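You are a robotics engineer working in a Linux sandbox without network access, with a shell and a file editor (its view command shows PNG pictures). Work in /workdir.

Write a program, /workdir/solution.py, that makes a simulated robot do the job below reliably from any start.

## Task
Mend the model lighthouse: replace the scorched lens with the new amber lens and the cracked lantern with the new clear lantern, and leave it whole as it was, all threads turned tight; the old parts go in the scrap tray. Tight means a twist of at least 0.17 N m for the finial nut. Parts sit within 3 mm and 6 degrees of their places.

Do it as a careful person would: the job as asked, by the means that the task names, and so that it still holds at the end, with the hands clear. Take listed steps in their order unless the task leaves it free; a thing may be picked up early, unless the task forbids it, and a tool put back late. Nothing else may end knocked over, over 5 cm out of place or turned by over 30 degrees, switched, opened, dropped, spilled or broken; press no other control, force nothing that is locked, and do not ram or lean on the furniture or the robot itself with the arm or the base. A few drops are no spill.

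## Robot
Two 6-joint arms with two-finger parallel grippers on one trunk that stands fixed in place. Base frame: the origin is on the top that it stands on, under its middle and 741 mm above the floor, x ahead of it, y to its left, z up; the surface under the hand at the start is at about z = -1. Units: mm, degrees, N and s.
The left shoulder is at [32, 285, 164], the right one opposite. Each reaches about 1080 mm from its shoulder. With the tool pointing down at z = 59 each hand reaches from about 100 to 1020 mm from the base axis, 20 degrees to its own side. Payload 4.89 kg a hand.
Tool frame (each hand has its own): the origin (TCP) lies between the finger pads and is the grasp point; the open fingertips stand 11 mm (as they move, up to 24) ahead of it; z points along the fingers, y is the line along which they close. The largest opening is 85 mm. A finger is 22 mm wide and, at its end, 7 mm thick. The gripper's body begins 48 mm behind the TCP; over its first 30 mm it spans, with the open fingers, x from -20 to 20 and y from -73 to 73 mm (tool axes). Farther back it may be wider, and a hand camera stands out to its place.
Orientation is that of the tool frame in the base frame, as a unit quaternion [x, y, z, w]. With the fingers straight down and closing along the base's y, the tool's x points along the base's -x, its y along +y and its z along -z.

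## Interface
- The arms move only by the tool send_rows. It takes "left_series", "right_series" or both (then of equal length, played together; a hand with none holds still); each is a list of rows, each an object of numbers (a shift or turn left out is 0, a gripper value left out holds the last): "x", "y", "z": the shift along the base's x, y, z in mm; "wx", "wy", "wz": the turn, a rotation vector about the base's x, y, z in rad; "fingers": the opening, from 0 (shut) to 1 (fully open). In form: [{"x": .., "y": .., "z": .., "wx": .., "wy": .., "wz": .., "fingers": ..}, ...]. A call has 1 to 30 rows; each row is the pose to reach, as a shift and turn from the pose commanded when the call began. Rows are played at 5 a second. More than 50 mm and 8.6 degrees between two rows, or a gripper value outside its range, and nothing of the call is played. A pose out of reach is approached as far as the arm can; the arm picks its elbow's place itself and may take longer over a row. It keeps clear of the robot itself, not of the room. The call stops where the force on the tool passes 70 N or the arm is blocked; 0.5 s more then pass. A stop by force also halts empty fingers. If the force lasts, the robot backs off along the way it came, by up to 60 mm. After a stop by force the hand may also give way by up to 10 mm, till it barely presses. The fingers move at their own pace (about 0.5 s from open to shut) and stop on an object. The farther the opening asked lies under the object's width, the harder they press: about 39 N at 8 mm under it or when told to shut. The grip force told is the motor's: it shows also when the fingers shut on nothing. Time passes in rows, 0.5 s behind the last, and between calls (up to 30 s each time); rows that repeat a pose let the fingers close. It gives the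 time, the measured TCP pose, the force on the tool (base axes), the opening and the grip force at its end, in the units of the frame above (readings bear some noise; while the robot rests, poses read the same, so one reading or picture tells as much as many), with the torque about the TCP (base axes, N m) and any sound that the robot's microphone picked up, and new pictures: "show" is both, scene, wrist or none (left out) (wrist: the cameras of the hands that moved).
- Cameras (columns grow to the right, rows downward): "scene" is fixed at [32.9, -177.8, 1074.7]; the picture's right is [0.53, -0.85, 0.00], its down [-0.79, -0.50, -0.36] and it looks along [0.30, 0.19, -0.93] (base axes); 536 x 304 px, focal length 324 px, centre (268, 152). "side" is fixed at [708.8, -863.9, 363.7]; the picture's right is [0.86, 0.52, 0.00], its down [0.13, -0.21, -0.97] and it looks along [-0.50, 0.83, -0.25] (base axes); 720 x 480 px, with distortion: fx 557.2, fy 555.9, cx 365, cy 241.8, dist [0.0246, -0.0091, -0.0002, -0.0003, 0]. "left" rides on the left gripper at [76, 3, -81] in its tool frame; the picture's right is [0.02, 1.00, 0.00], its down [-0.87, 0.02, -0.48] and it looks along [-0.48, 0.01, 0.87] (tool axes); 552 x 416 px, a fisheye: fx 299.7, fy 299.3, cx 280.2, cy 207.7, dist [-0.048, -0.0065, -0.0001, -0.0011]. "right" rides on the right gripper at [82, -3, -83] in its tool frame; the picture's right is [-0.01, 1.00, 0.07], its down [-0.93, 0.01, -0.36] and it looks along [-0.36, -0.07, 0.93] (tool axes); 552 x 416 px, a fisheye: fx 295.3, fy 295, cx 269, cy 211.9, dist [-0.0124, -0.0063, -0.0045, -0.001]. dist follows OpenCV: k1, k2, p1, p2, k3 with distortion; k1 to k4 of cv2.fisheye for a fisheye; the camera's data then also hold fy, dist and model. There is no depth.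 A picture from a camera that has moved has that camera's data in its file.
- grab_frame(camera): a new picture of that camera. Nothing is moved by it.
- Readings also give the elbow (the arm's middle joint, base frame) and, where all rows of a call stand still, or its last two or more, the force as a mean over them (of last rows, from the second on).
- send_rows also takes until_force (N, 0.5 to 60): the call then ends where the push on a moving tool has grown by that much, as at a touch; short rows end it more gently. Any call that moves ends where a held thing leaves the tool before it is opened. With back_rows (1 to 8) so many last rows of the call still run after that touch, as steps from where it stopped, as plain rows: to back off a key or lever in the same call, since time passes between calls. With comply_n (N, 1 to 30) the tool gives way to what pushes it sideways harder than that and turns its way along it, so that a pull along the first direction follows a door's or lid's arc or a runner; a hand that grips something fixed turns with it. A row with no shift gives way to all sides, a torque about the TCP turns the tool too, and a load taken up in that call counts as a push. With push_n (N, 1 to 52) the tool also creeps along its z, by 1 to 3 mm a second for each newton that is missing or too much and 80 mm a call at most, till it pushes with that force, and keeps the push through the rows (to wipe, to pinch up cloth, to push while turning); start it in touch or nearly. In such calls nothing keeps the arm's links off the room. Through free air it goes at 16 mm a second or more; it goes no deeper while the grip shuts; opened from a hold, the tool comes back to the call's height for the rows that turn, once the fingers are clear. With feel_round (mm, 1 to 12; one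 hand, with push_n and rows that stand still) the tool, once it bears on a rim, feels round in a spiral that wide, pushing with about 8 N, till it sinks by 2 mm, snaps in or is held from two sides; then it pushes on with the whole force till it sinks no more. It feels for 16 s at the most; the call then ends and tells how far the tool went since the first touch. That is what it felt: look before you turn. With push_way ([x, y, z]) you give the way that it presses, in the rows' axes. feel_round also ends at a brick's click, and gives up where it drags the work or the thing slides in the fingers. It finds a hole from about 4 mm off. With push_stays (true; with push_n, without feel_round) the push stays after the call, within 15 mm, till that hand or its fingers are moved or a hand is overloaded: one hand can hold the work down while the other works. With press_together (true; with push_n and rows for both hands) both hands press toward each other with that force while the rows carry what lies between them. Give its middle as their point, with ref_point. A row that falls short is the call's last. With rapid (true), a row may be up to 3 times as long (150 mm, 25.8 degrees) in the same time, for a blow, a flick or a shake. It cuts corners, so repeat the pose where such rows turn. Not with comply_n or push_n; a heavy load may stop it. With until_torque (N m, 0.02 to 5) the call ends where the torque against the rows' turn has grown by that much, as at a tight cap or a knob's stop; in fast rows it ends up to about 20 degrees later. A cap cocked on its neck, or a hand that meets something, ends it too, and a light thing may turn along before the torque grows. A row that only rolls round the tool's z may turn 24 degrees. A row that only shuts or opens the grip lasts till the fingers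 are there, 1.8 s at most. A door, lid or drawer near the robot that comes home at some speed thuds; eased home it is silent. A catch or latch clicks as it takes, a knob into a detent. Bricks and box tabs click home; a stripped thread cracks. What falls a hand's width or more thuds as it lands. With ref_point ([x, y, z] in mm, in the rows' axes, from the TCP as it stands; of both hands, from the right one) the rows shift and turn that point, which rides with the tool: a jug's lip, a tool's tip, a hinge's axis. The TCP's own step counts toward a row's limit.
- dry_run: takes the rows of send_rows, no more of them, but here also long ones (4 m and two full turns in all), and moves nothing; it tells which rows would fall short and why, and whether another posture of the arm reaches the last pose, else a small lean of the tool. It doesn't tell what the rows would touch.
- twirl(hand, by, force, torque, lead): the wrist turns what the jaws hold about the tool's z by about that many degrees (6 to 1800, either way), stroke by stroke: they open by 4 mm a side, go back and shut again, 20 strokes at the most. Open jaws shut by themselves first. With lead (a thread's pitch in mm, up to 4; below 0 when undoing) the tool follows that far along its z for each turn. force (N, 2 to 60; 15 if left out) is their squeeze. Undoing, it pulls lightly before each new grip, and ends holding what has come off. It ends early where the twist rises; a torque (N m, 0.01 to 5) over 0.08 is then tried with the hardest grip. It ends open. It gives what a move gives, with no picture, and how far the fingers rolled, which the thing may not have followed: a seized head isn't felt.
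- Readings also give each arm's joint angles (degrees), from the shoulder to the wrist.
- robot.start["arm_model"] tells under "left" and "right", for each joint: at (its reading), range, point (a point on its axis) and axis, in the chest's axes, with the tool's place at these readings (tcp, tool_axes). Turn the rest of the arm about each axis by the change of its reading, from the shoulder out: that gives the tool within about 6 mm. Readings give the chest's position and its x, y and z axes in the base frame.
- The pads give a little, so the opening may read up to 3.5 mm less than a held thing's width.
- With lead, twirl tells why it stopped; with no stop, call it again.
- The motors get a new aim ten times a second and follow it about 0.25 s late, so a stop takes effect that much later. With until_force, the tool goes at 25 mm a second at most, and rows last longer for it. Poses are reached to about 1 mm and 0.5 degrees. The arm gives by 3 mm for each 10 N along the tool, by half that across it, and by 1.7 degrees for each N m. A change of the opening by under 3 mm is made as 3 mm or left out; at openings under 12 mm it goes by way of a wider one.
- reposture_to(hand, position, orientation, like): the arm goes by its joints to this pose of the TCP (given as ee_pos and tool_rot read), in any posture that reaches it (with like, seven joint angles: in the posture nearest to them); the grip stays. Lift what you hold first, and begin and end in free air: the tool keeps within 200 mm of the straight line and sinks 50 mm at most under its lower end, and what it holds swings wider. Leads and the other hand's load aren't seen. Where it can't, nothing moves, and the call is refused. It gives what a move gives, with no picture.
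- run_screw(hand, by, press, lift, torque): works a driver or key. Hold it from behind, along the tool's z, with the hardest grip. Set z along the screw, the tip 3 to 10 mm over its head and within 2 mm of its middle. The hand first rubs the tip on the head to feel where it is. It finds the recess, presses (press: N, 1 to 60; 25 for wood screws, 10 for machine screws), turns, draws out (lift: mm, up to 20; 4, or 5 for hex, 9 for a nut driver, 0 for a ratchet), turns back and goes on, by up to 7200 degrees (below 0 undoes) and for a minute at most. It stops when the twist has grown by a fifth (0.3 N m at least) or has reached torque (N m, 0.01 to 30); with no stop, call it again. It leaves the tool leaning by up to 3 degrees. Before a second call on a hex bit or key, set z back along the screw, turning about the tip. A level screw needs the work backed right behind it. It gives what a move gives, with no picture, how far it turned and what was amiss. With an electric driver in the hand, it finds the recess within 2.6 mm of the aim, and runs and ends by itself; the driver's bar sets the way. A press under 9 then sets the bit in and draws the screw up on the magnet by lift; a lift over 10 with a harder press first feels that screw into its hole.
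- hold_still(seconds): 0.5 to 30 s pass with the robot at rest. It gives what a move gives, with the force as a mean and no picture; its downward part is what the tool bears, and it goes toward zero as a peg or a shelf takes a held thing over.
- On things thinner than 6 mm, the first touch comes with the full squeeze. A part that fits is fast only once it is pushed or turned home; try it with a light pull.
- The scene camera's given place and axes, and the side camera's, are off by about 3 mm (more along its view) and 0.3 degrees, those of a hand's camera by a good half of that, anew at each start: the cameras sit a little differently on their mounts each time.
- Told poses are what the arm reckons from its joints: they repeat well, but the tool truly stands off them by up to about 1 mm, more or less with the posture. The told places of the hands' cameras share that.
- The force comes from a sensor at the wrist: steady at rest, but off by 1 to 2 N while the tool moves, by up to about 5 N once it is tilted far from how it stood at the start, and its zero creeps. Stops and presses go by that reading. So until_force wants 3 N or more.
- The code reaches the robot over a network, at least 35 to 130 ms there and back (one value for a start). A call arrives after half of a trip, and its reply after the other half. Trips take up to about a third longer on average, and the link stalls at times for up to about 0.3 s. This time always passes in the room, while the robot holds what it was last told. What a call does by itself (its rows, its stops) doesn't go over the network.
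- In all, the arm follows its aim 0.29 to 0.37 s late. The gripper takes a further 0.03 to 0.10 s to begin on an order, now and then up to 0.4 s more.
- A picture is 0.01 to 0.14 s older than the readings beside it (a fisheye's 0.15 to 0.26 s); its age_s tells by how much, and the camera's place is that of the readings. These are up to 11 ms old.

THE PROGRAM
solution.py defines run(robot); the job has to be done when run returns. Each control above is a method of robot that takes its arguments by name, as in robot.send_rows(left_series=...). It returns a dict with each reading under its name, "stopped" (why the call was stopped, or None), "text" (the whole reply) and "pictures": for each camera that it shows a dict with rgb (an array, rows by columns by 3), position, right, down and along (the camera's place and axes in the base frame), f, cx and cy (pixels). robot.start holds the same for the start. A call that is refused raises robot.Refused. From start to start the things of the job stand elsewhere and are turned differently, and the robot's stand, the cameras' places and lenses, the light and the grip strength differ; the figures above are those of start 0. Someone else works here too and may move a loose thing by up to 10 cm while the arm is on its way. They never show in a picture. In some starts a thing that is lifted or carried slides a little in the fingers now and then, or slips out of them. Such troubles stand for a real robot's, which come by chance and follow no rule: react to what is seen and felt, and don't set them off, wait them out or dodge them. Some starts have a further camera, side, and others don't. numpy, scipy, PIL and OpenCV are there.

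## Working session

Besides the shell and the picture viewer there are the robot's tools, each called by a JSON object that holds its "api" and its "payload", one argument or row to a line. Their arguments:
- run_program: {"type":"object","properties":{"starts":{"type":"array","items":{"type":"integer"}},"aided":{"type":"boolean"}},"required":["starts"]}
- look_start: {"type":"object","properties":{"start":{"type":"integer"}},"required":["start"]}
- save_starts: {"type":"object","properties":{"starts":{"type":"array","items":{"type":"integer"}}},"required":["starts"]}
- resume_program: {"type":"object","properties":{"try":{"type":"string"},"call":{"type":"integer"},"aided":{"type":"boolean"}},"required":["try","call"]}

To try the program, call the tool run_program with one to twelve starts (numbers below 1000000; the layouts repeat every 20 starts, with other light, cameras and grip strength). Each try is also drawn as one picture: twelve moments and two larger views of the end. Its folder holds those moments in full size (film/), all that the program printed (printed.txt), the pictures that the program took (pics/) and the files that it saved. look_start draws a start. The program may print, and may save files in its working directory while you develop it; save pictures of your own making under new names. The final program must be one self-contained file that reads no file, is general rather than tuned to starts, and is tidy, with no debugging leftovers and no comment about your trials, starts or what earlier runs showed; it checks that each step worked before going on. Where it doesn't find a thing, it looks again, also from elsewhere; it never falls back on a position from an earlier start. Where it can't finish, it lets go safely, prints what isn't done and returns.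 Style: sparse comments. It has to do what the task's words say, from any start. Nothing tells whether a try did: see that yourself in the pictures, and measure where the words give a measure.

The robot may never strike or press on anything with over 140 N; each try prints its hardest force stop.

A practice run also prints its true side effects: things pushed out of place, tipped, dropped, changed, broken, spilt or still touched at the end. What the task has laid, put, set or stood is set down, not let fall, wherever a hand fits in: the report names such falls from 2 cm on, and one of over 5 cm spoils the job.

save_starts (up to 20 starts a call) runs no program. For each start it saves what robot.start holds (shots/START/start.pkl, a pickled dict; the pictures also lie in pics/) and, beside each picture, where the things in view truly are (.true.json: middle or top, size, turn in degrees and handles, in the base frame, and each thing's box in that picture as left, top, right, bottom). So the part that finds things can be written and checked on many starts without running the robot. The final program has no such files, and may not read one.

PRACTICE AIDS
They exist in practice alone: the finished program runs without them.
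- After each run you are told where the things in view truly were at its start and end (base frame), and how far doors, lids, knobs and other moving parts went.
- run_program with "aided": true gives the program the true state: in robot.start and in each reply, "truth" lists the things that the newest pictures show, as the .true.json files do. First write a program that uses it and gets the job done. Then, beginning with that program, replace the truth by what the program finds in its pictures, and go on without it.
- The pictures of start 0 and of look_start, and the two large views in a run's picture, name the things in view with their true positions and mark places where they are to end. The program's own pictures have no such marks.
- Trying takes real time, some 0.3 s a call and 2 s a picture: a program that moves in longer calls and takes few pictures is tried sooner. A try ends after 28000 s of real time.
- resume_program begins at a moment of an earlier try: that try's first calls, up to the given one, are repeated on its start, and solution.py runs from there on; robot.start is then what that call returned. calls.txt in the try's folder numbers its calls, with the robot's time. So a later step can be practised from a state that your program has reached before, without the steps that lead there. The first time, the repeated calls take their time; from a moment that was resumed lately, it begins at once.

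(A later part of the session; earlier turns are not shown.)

View /workdir/sa.png

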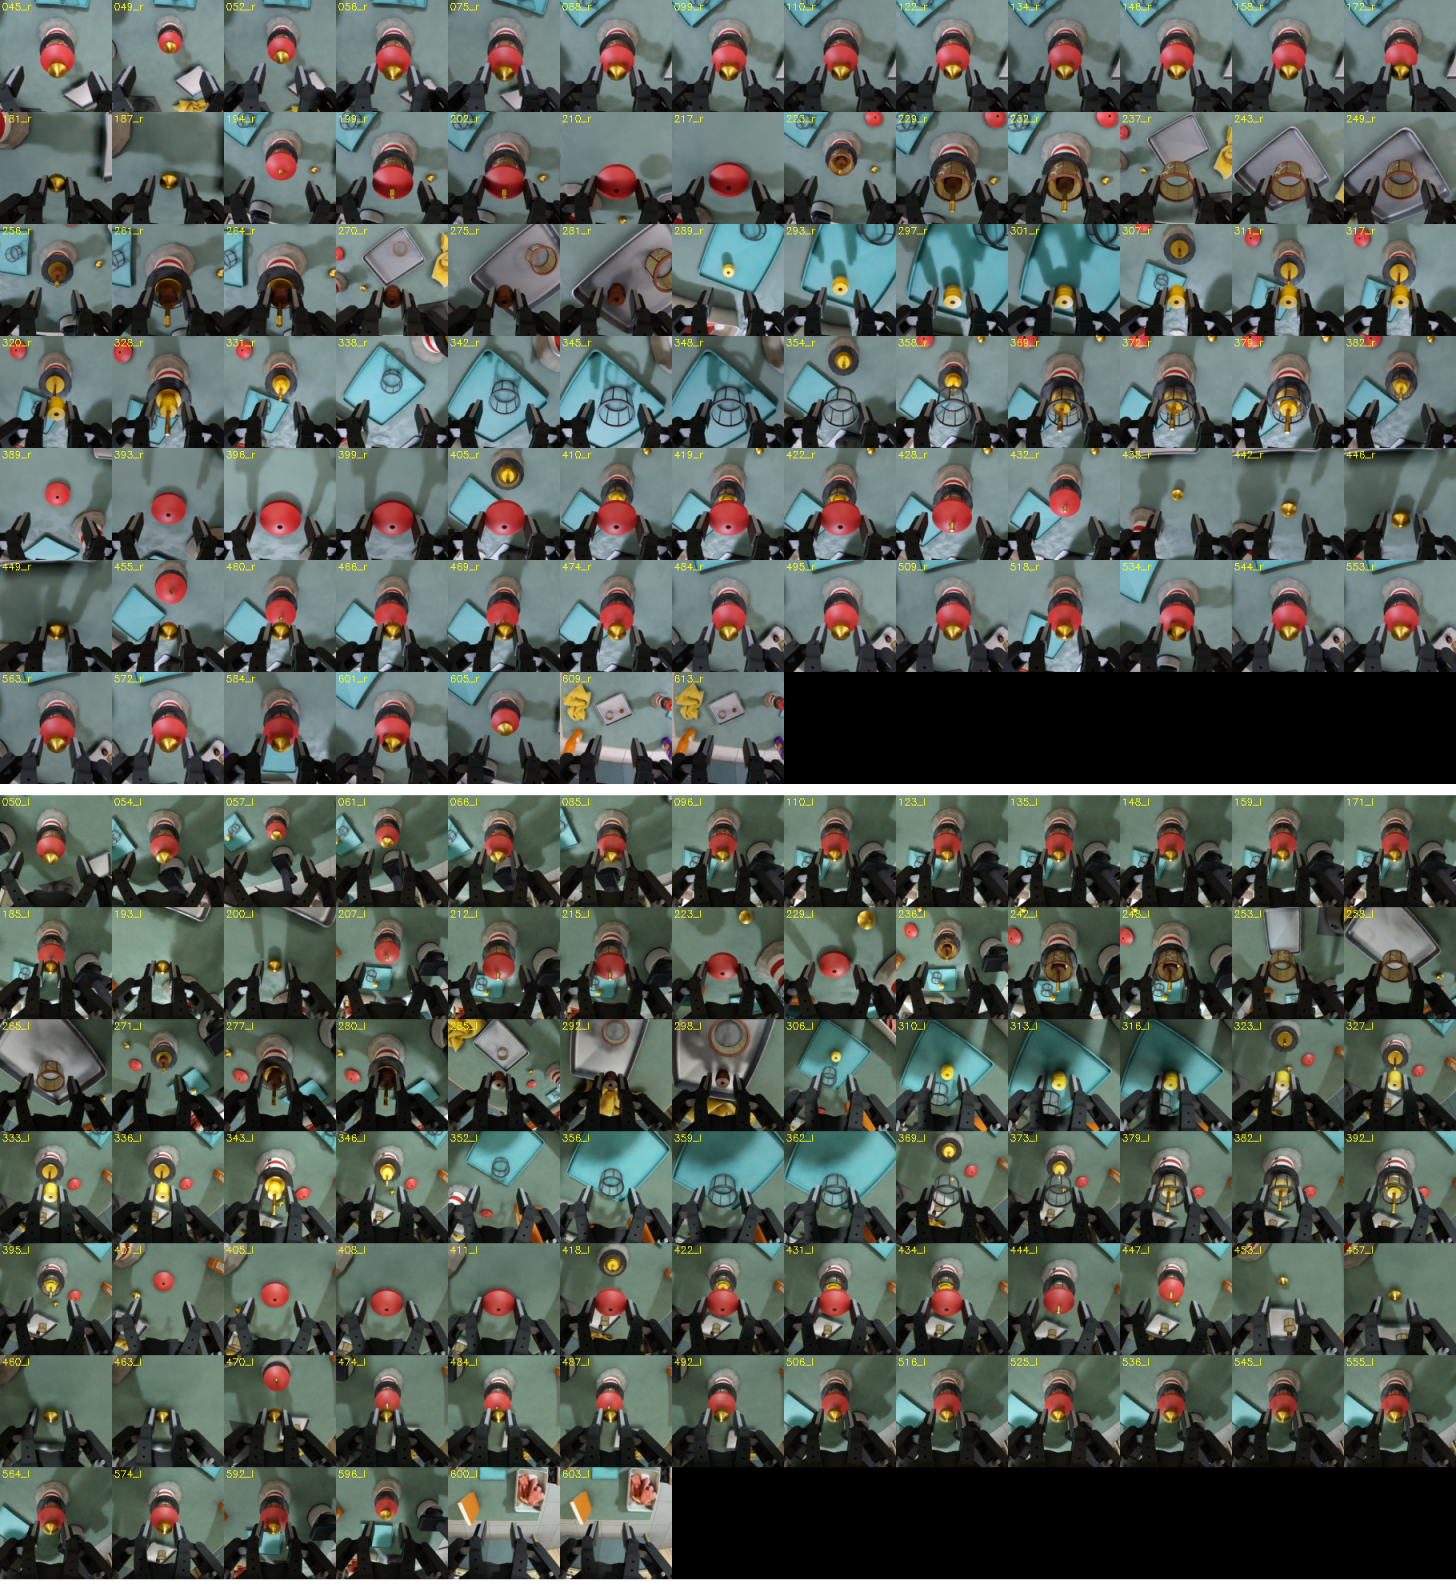

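View /workdir/sb.png

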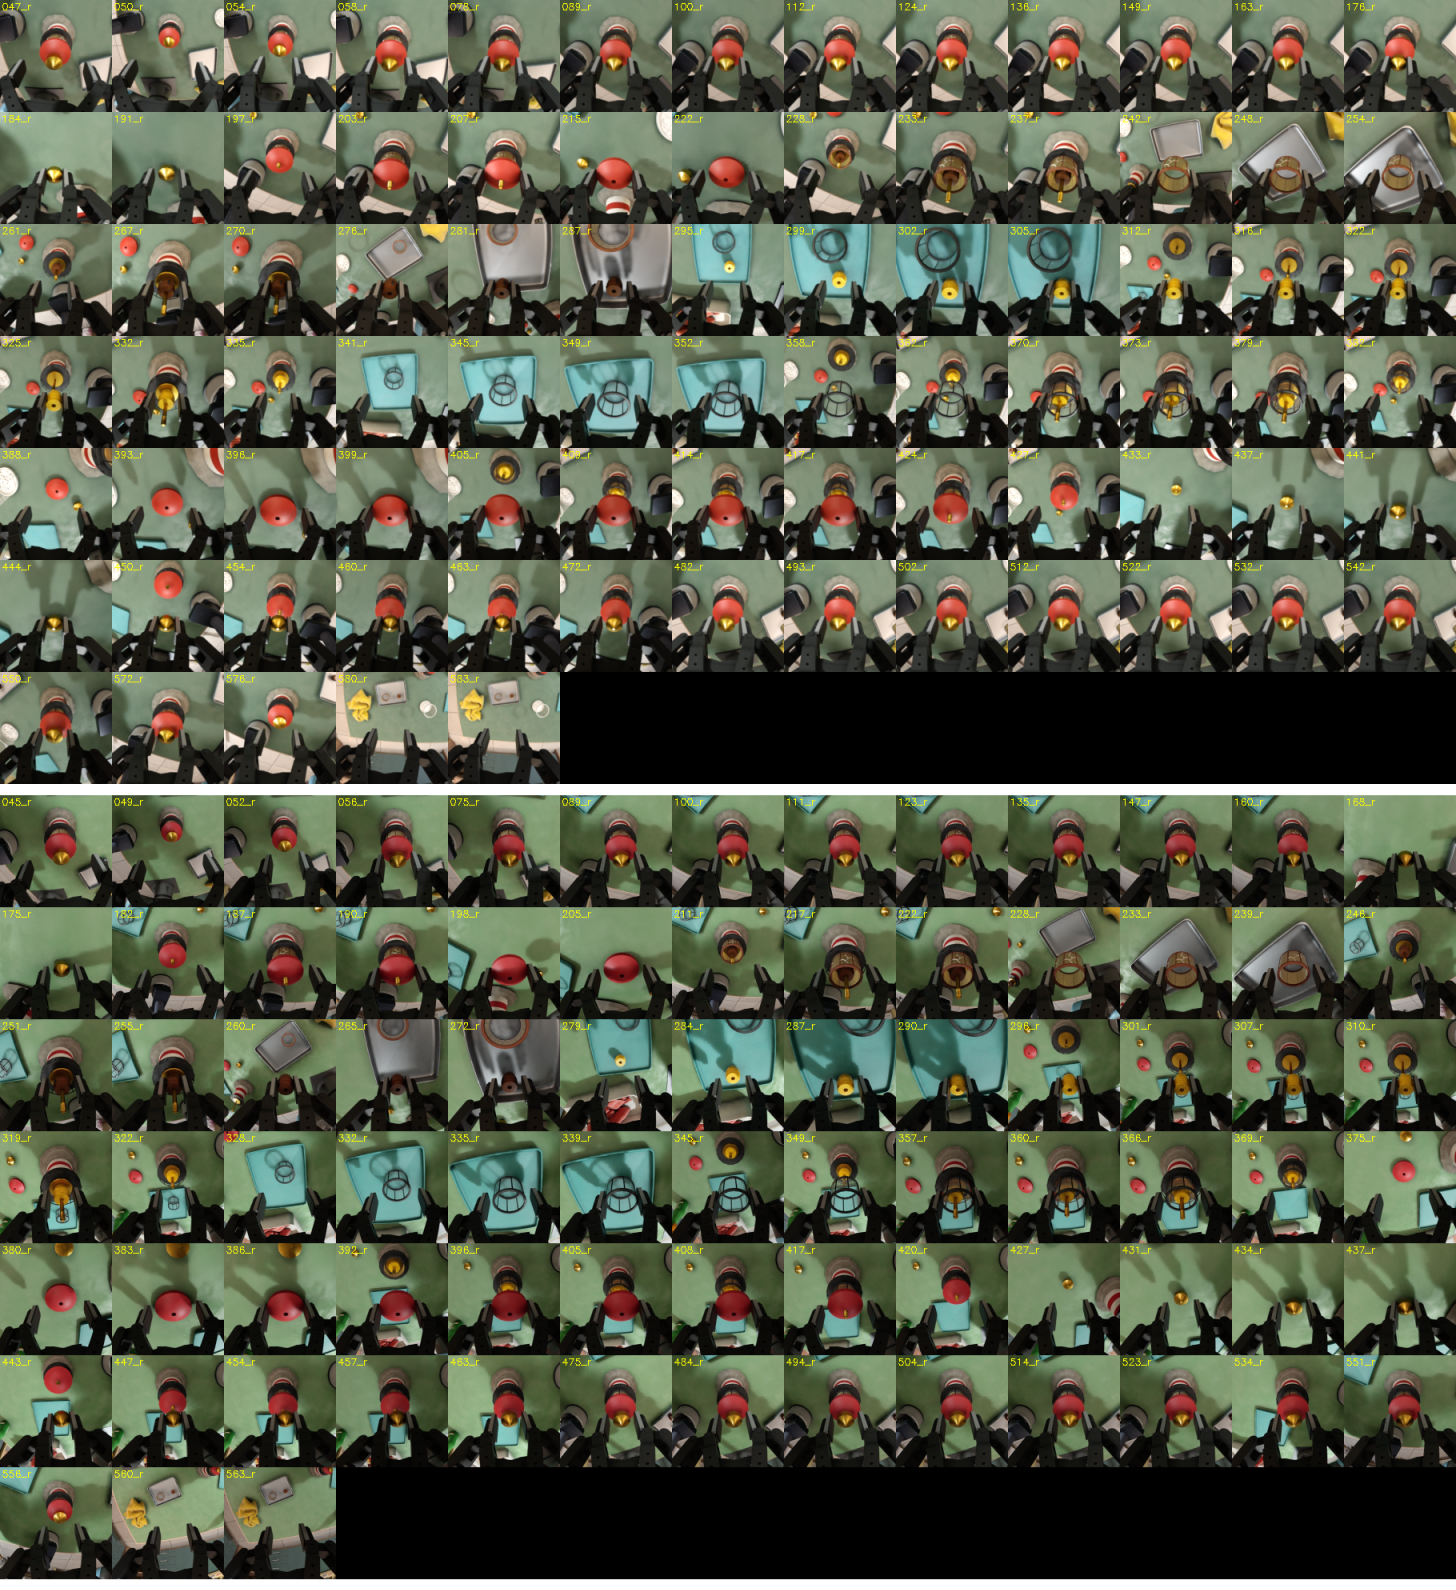

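View /workdir/sc.png

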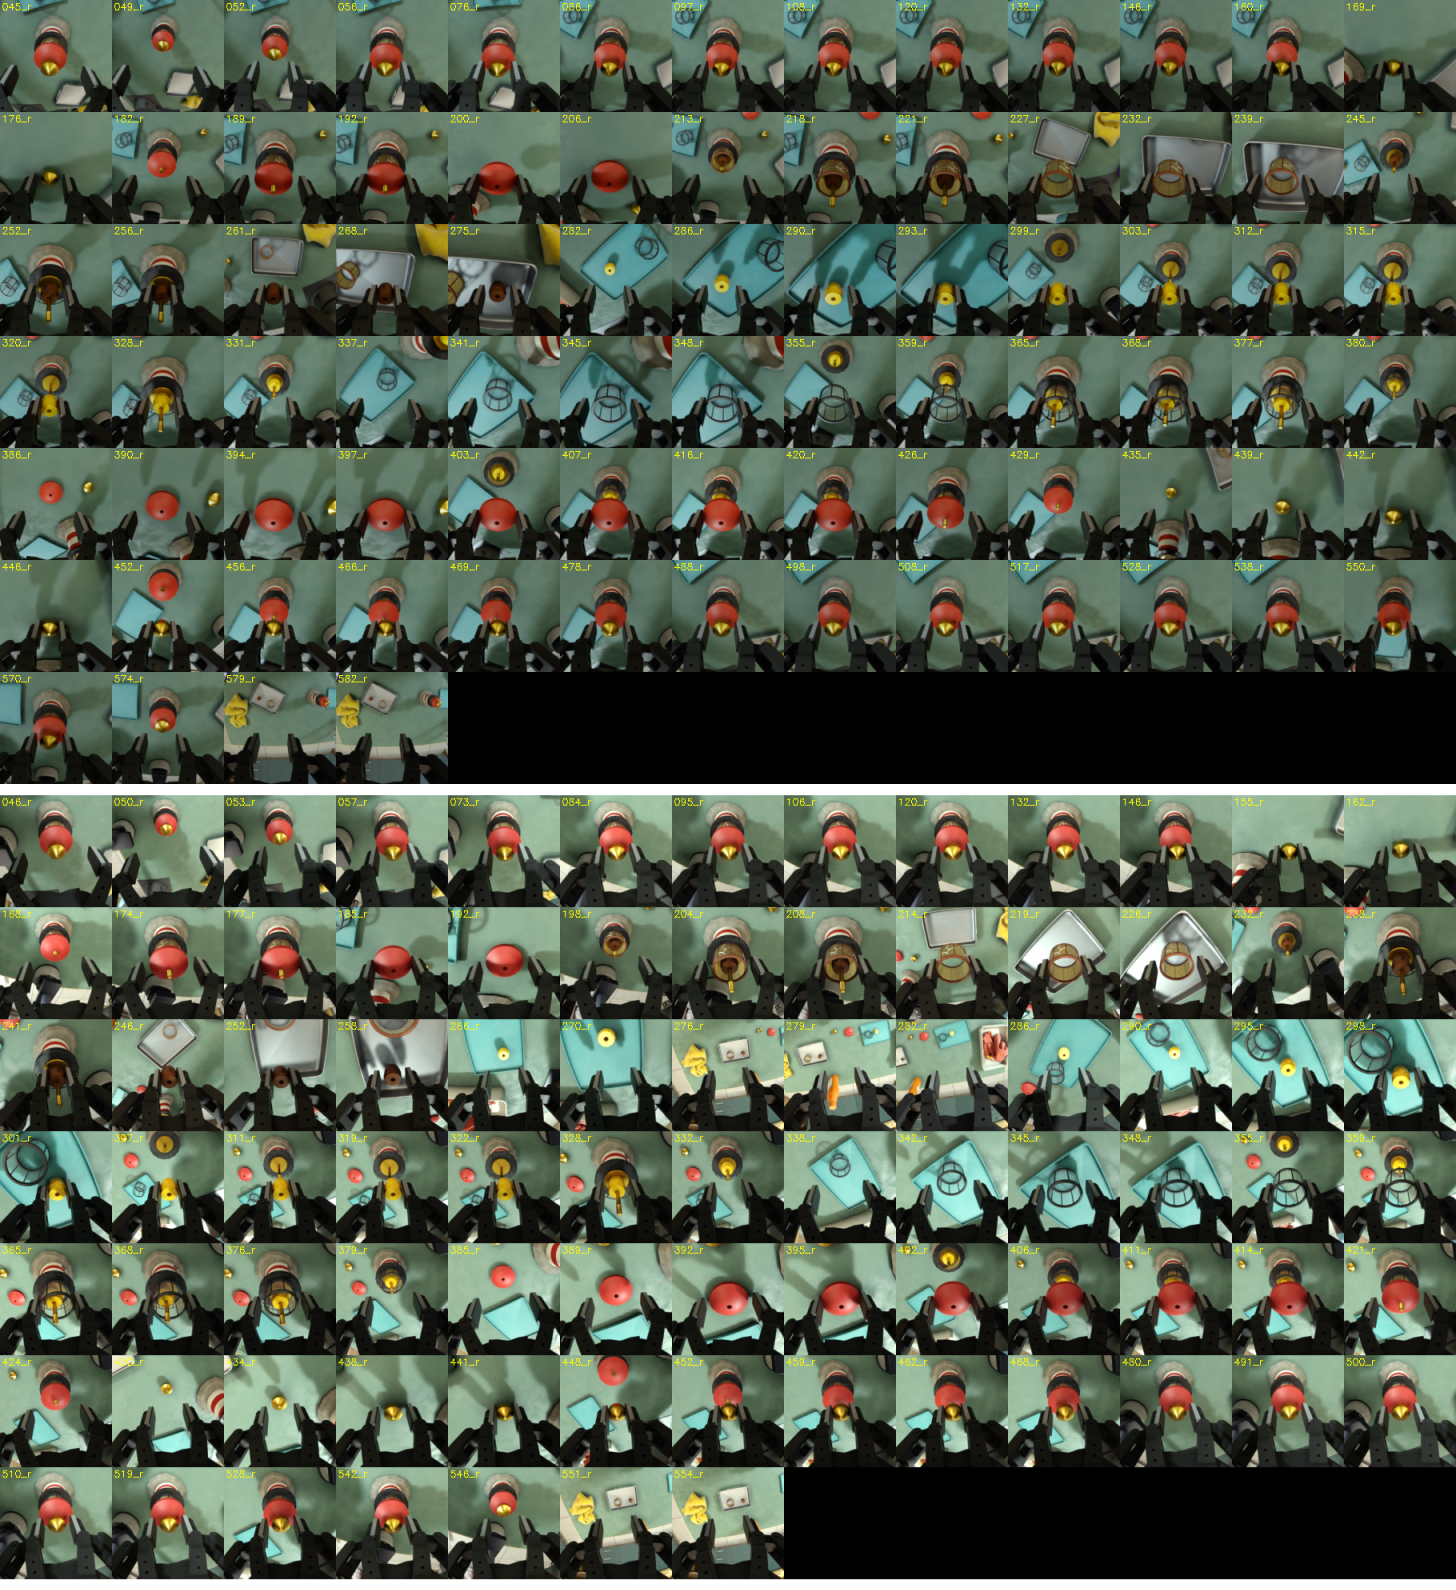

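View /workdir/s137.png

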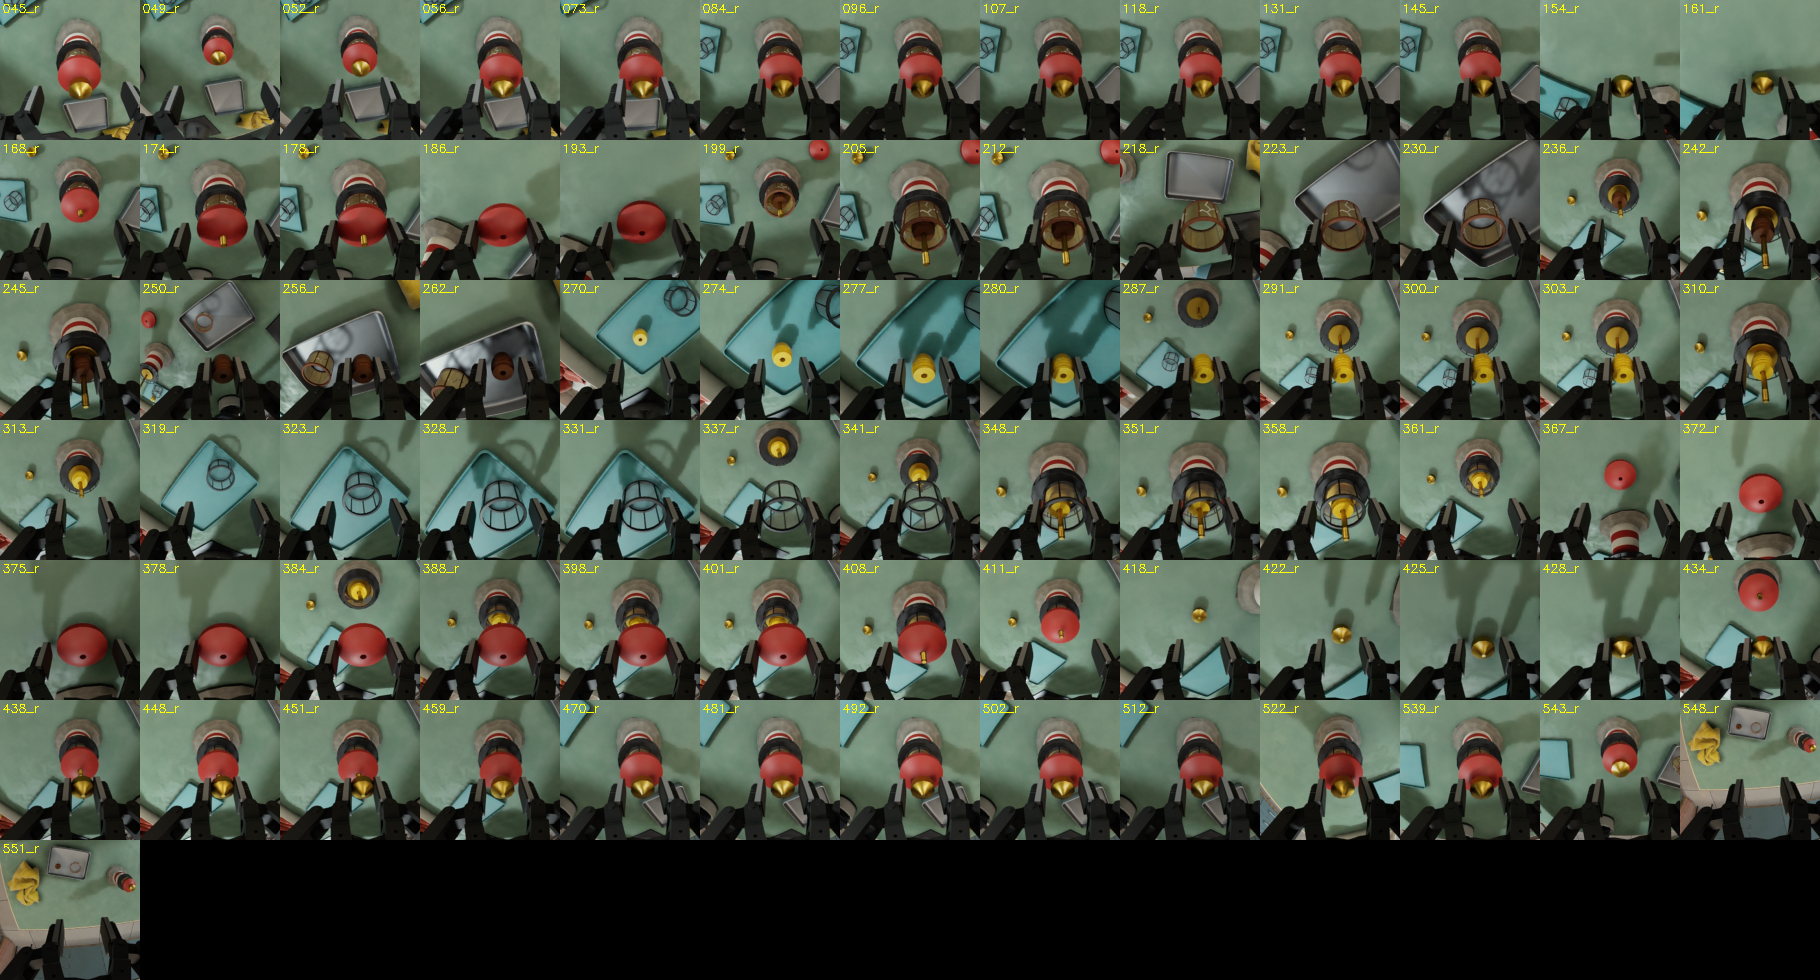

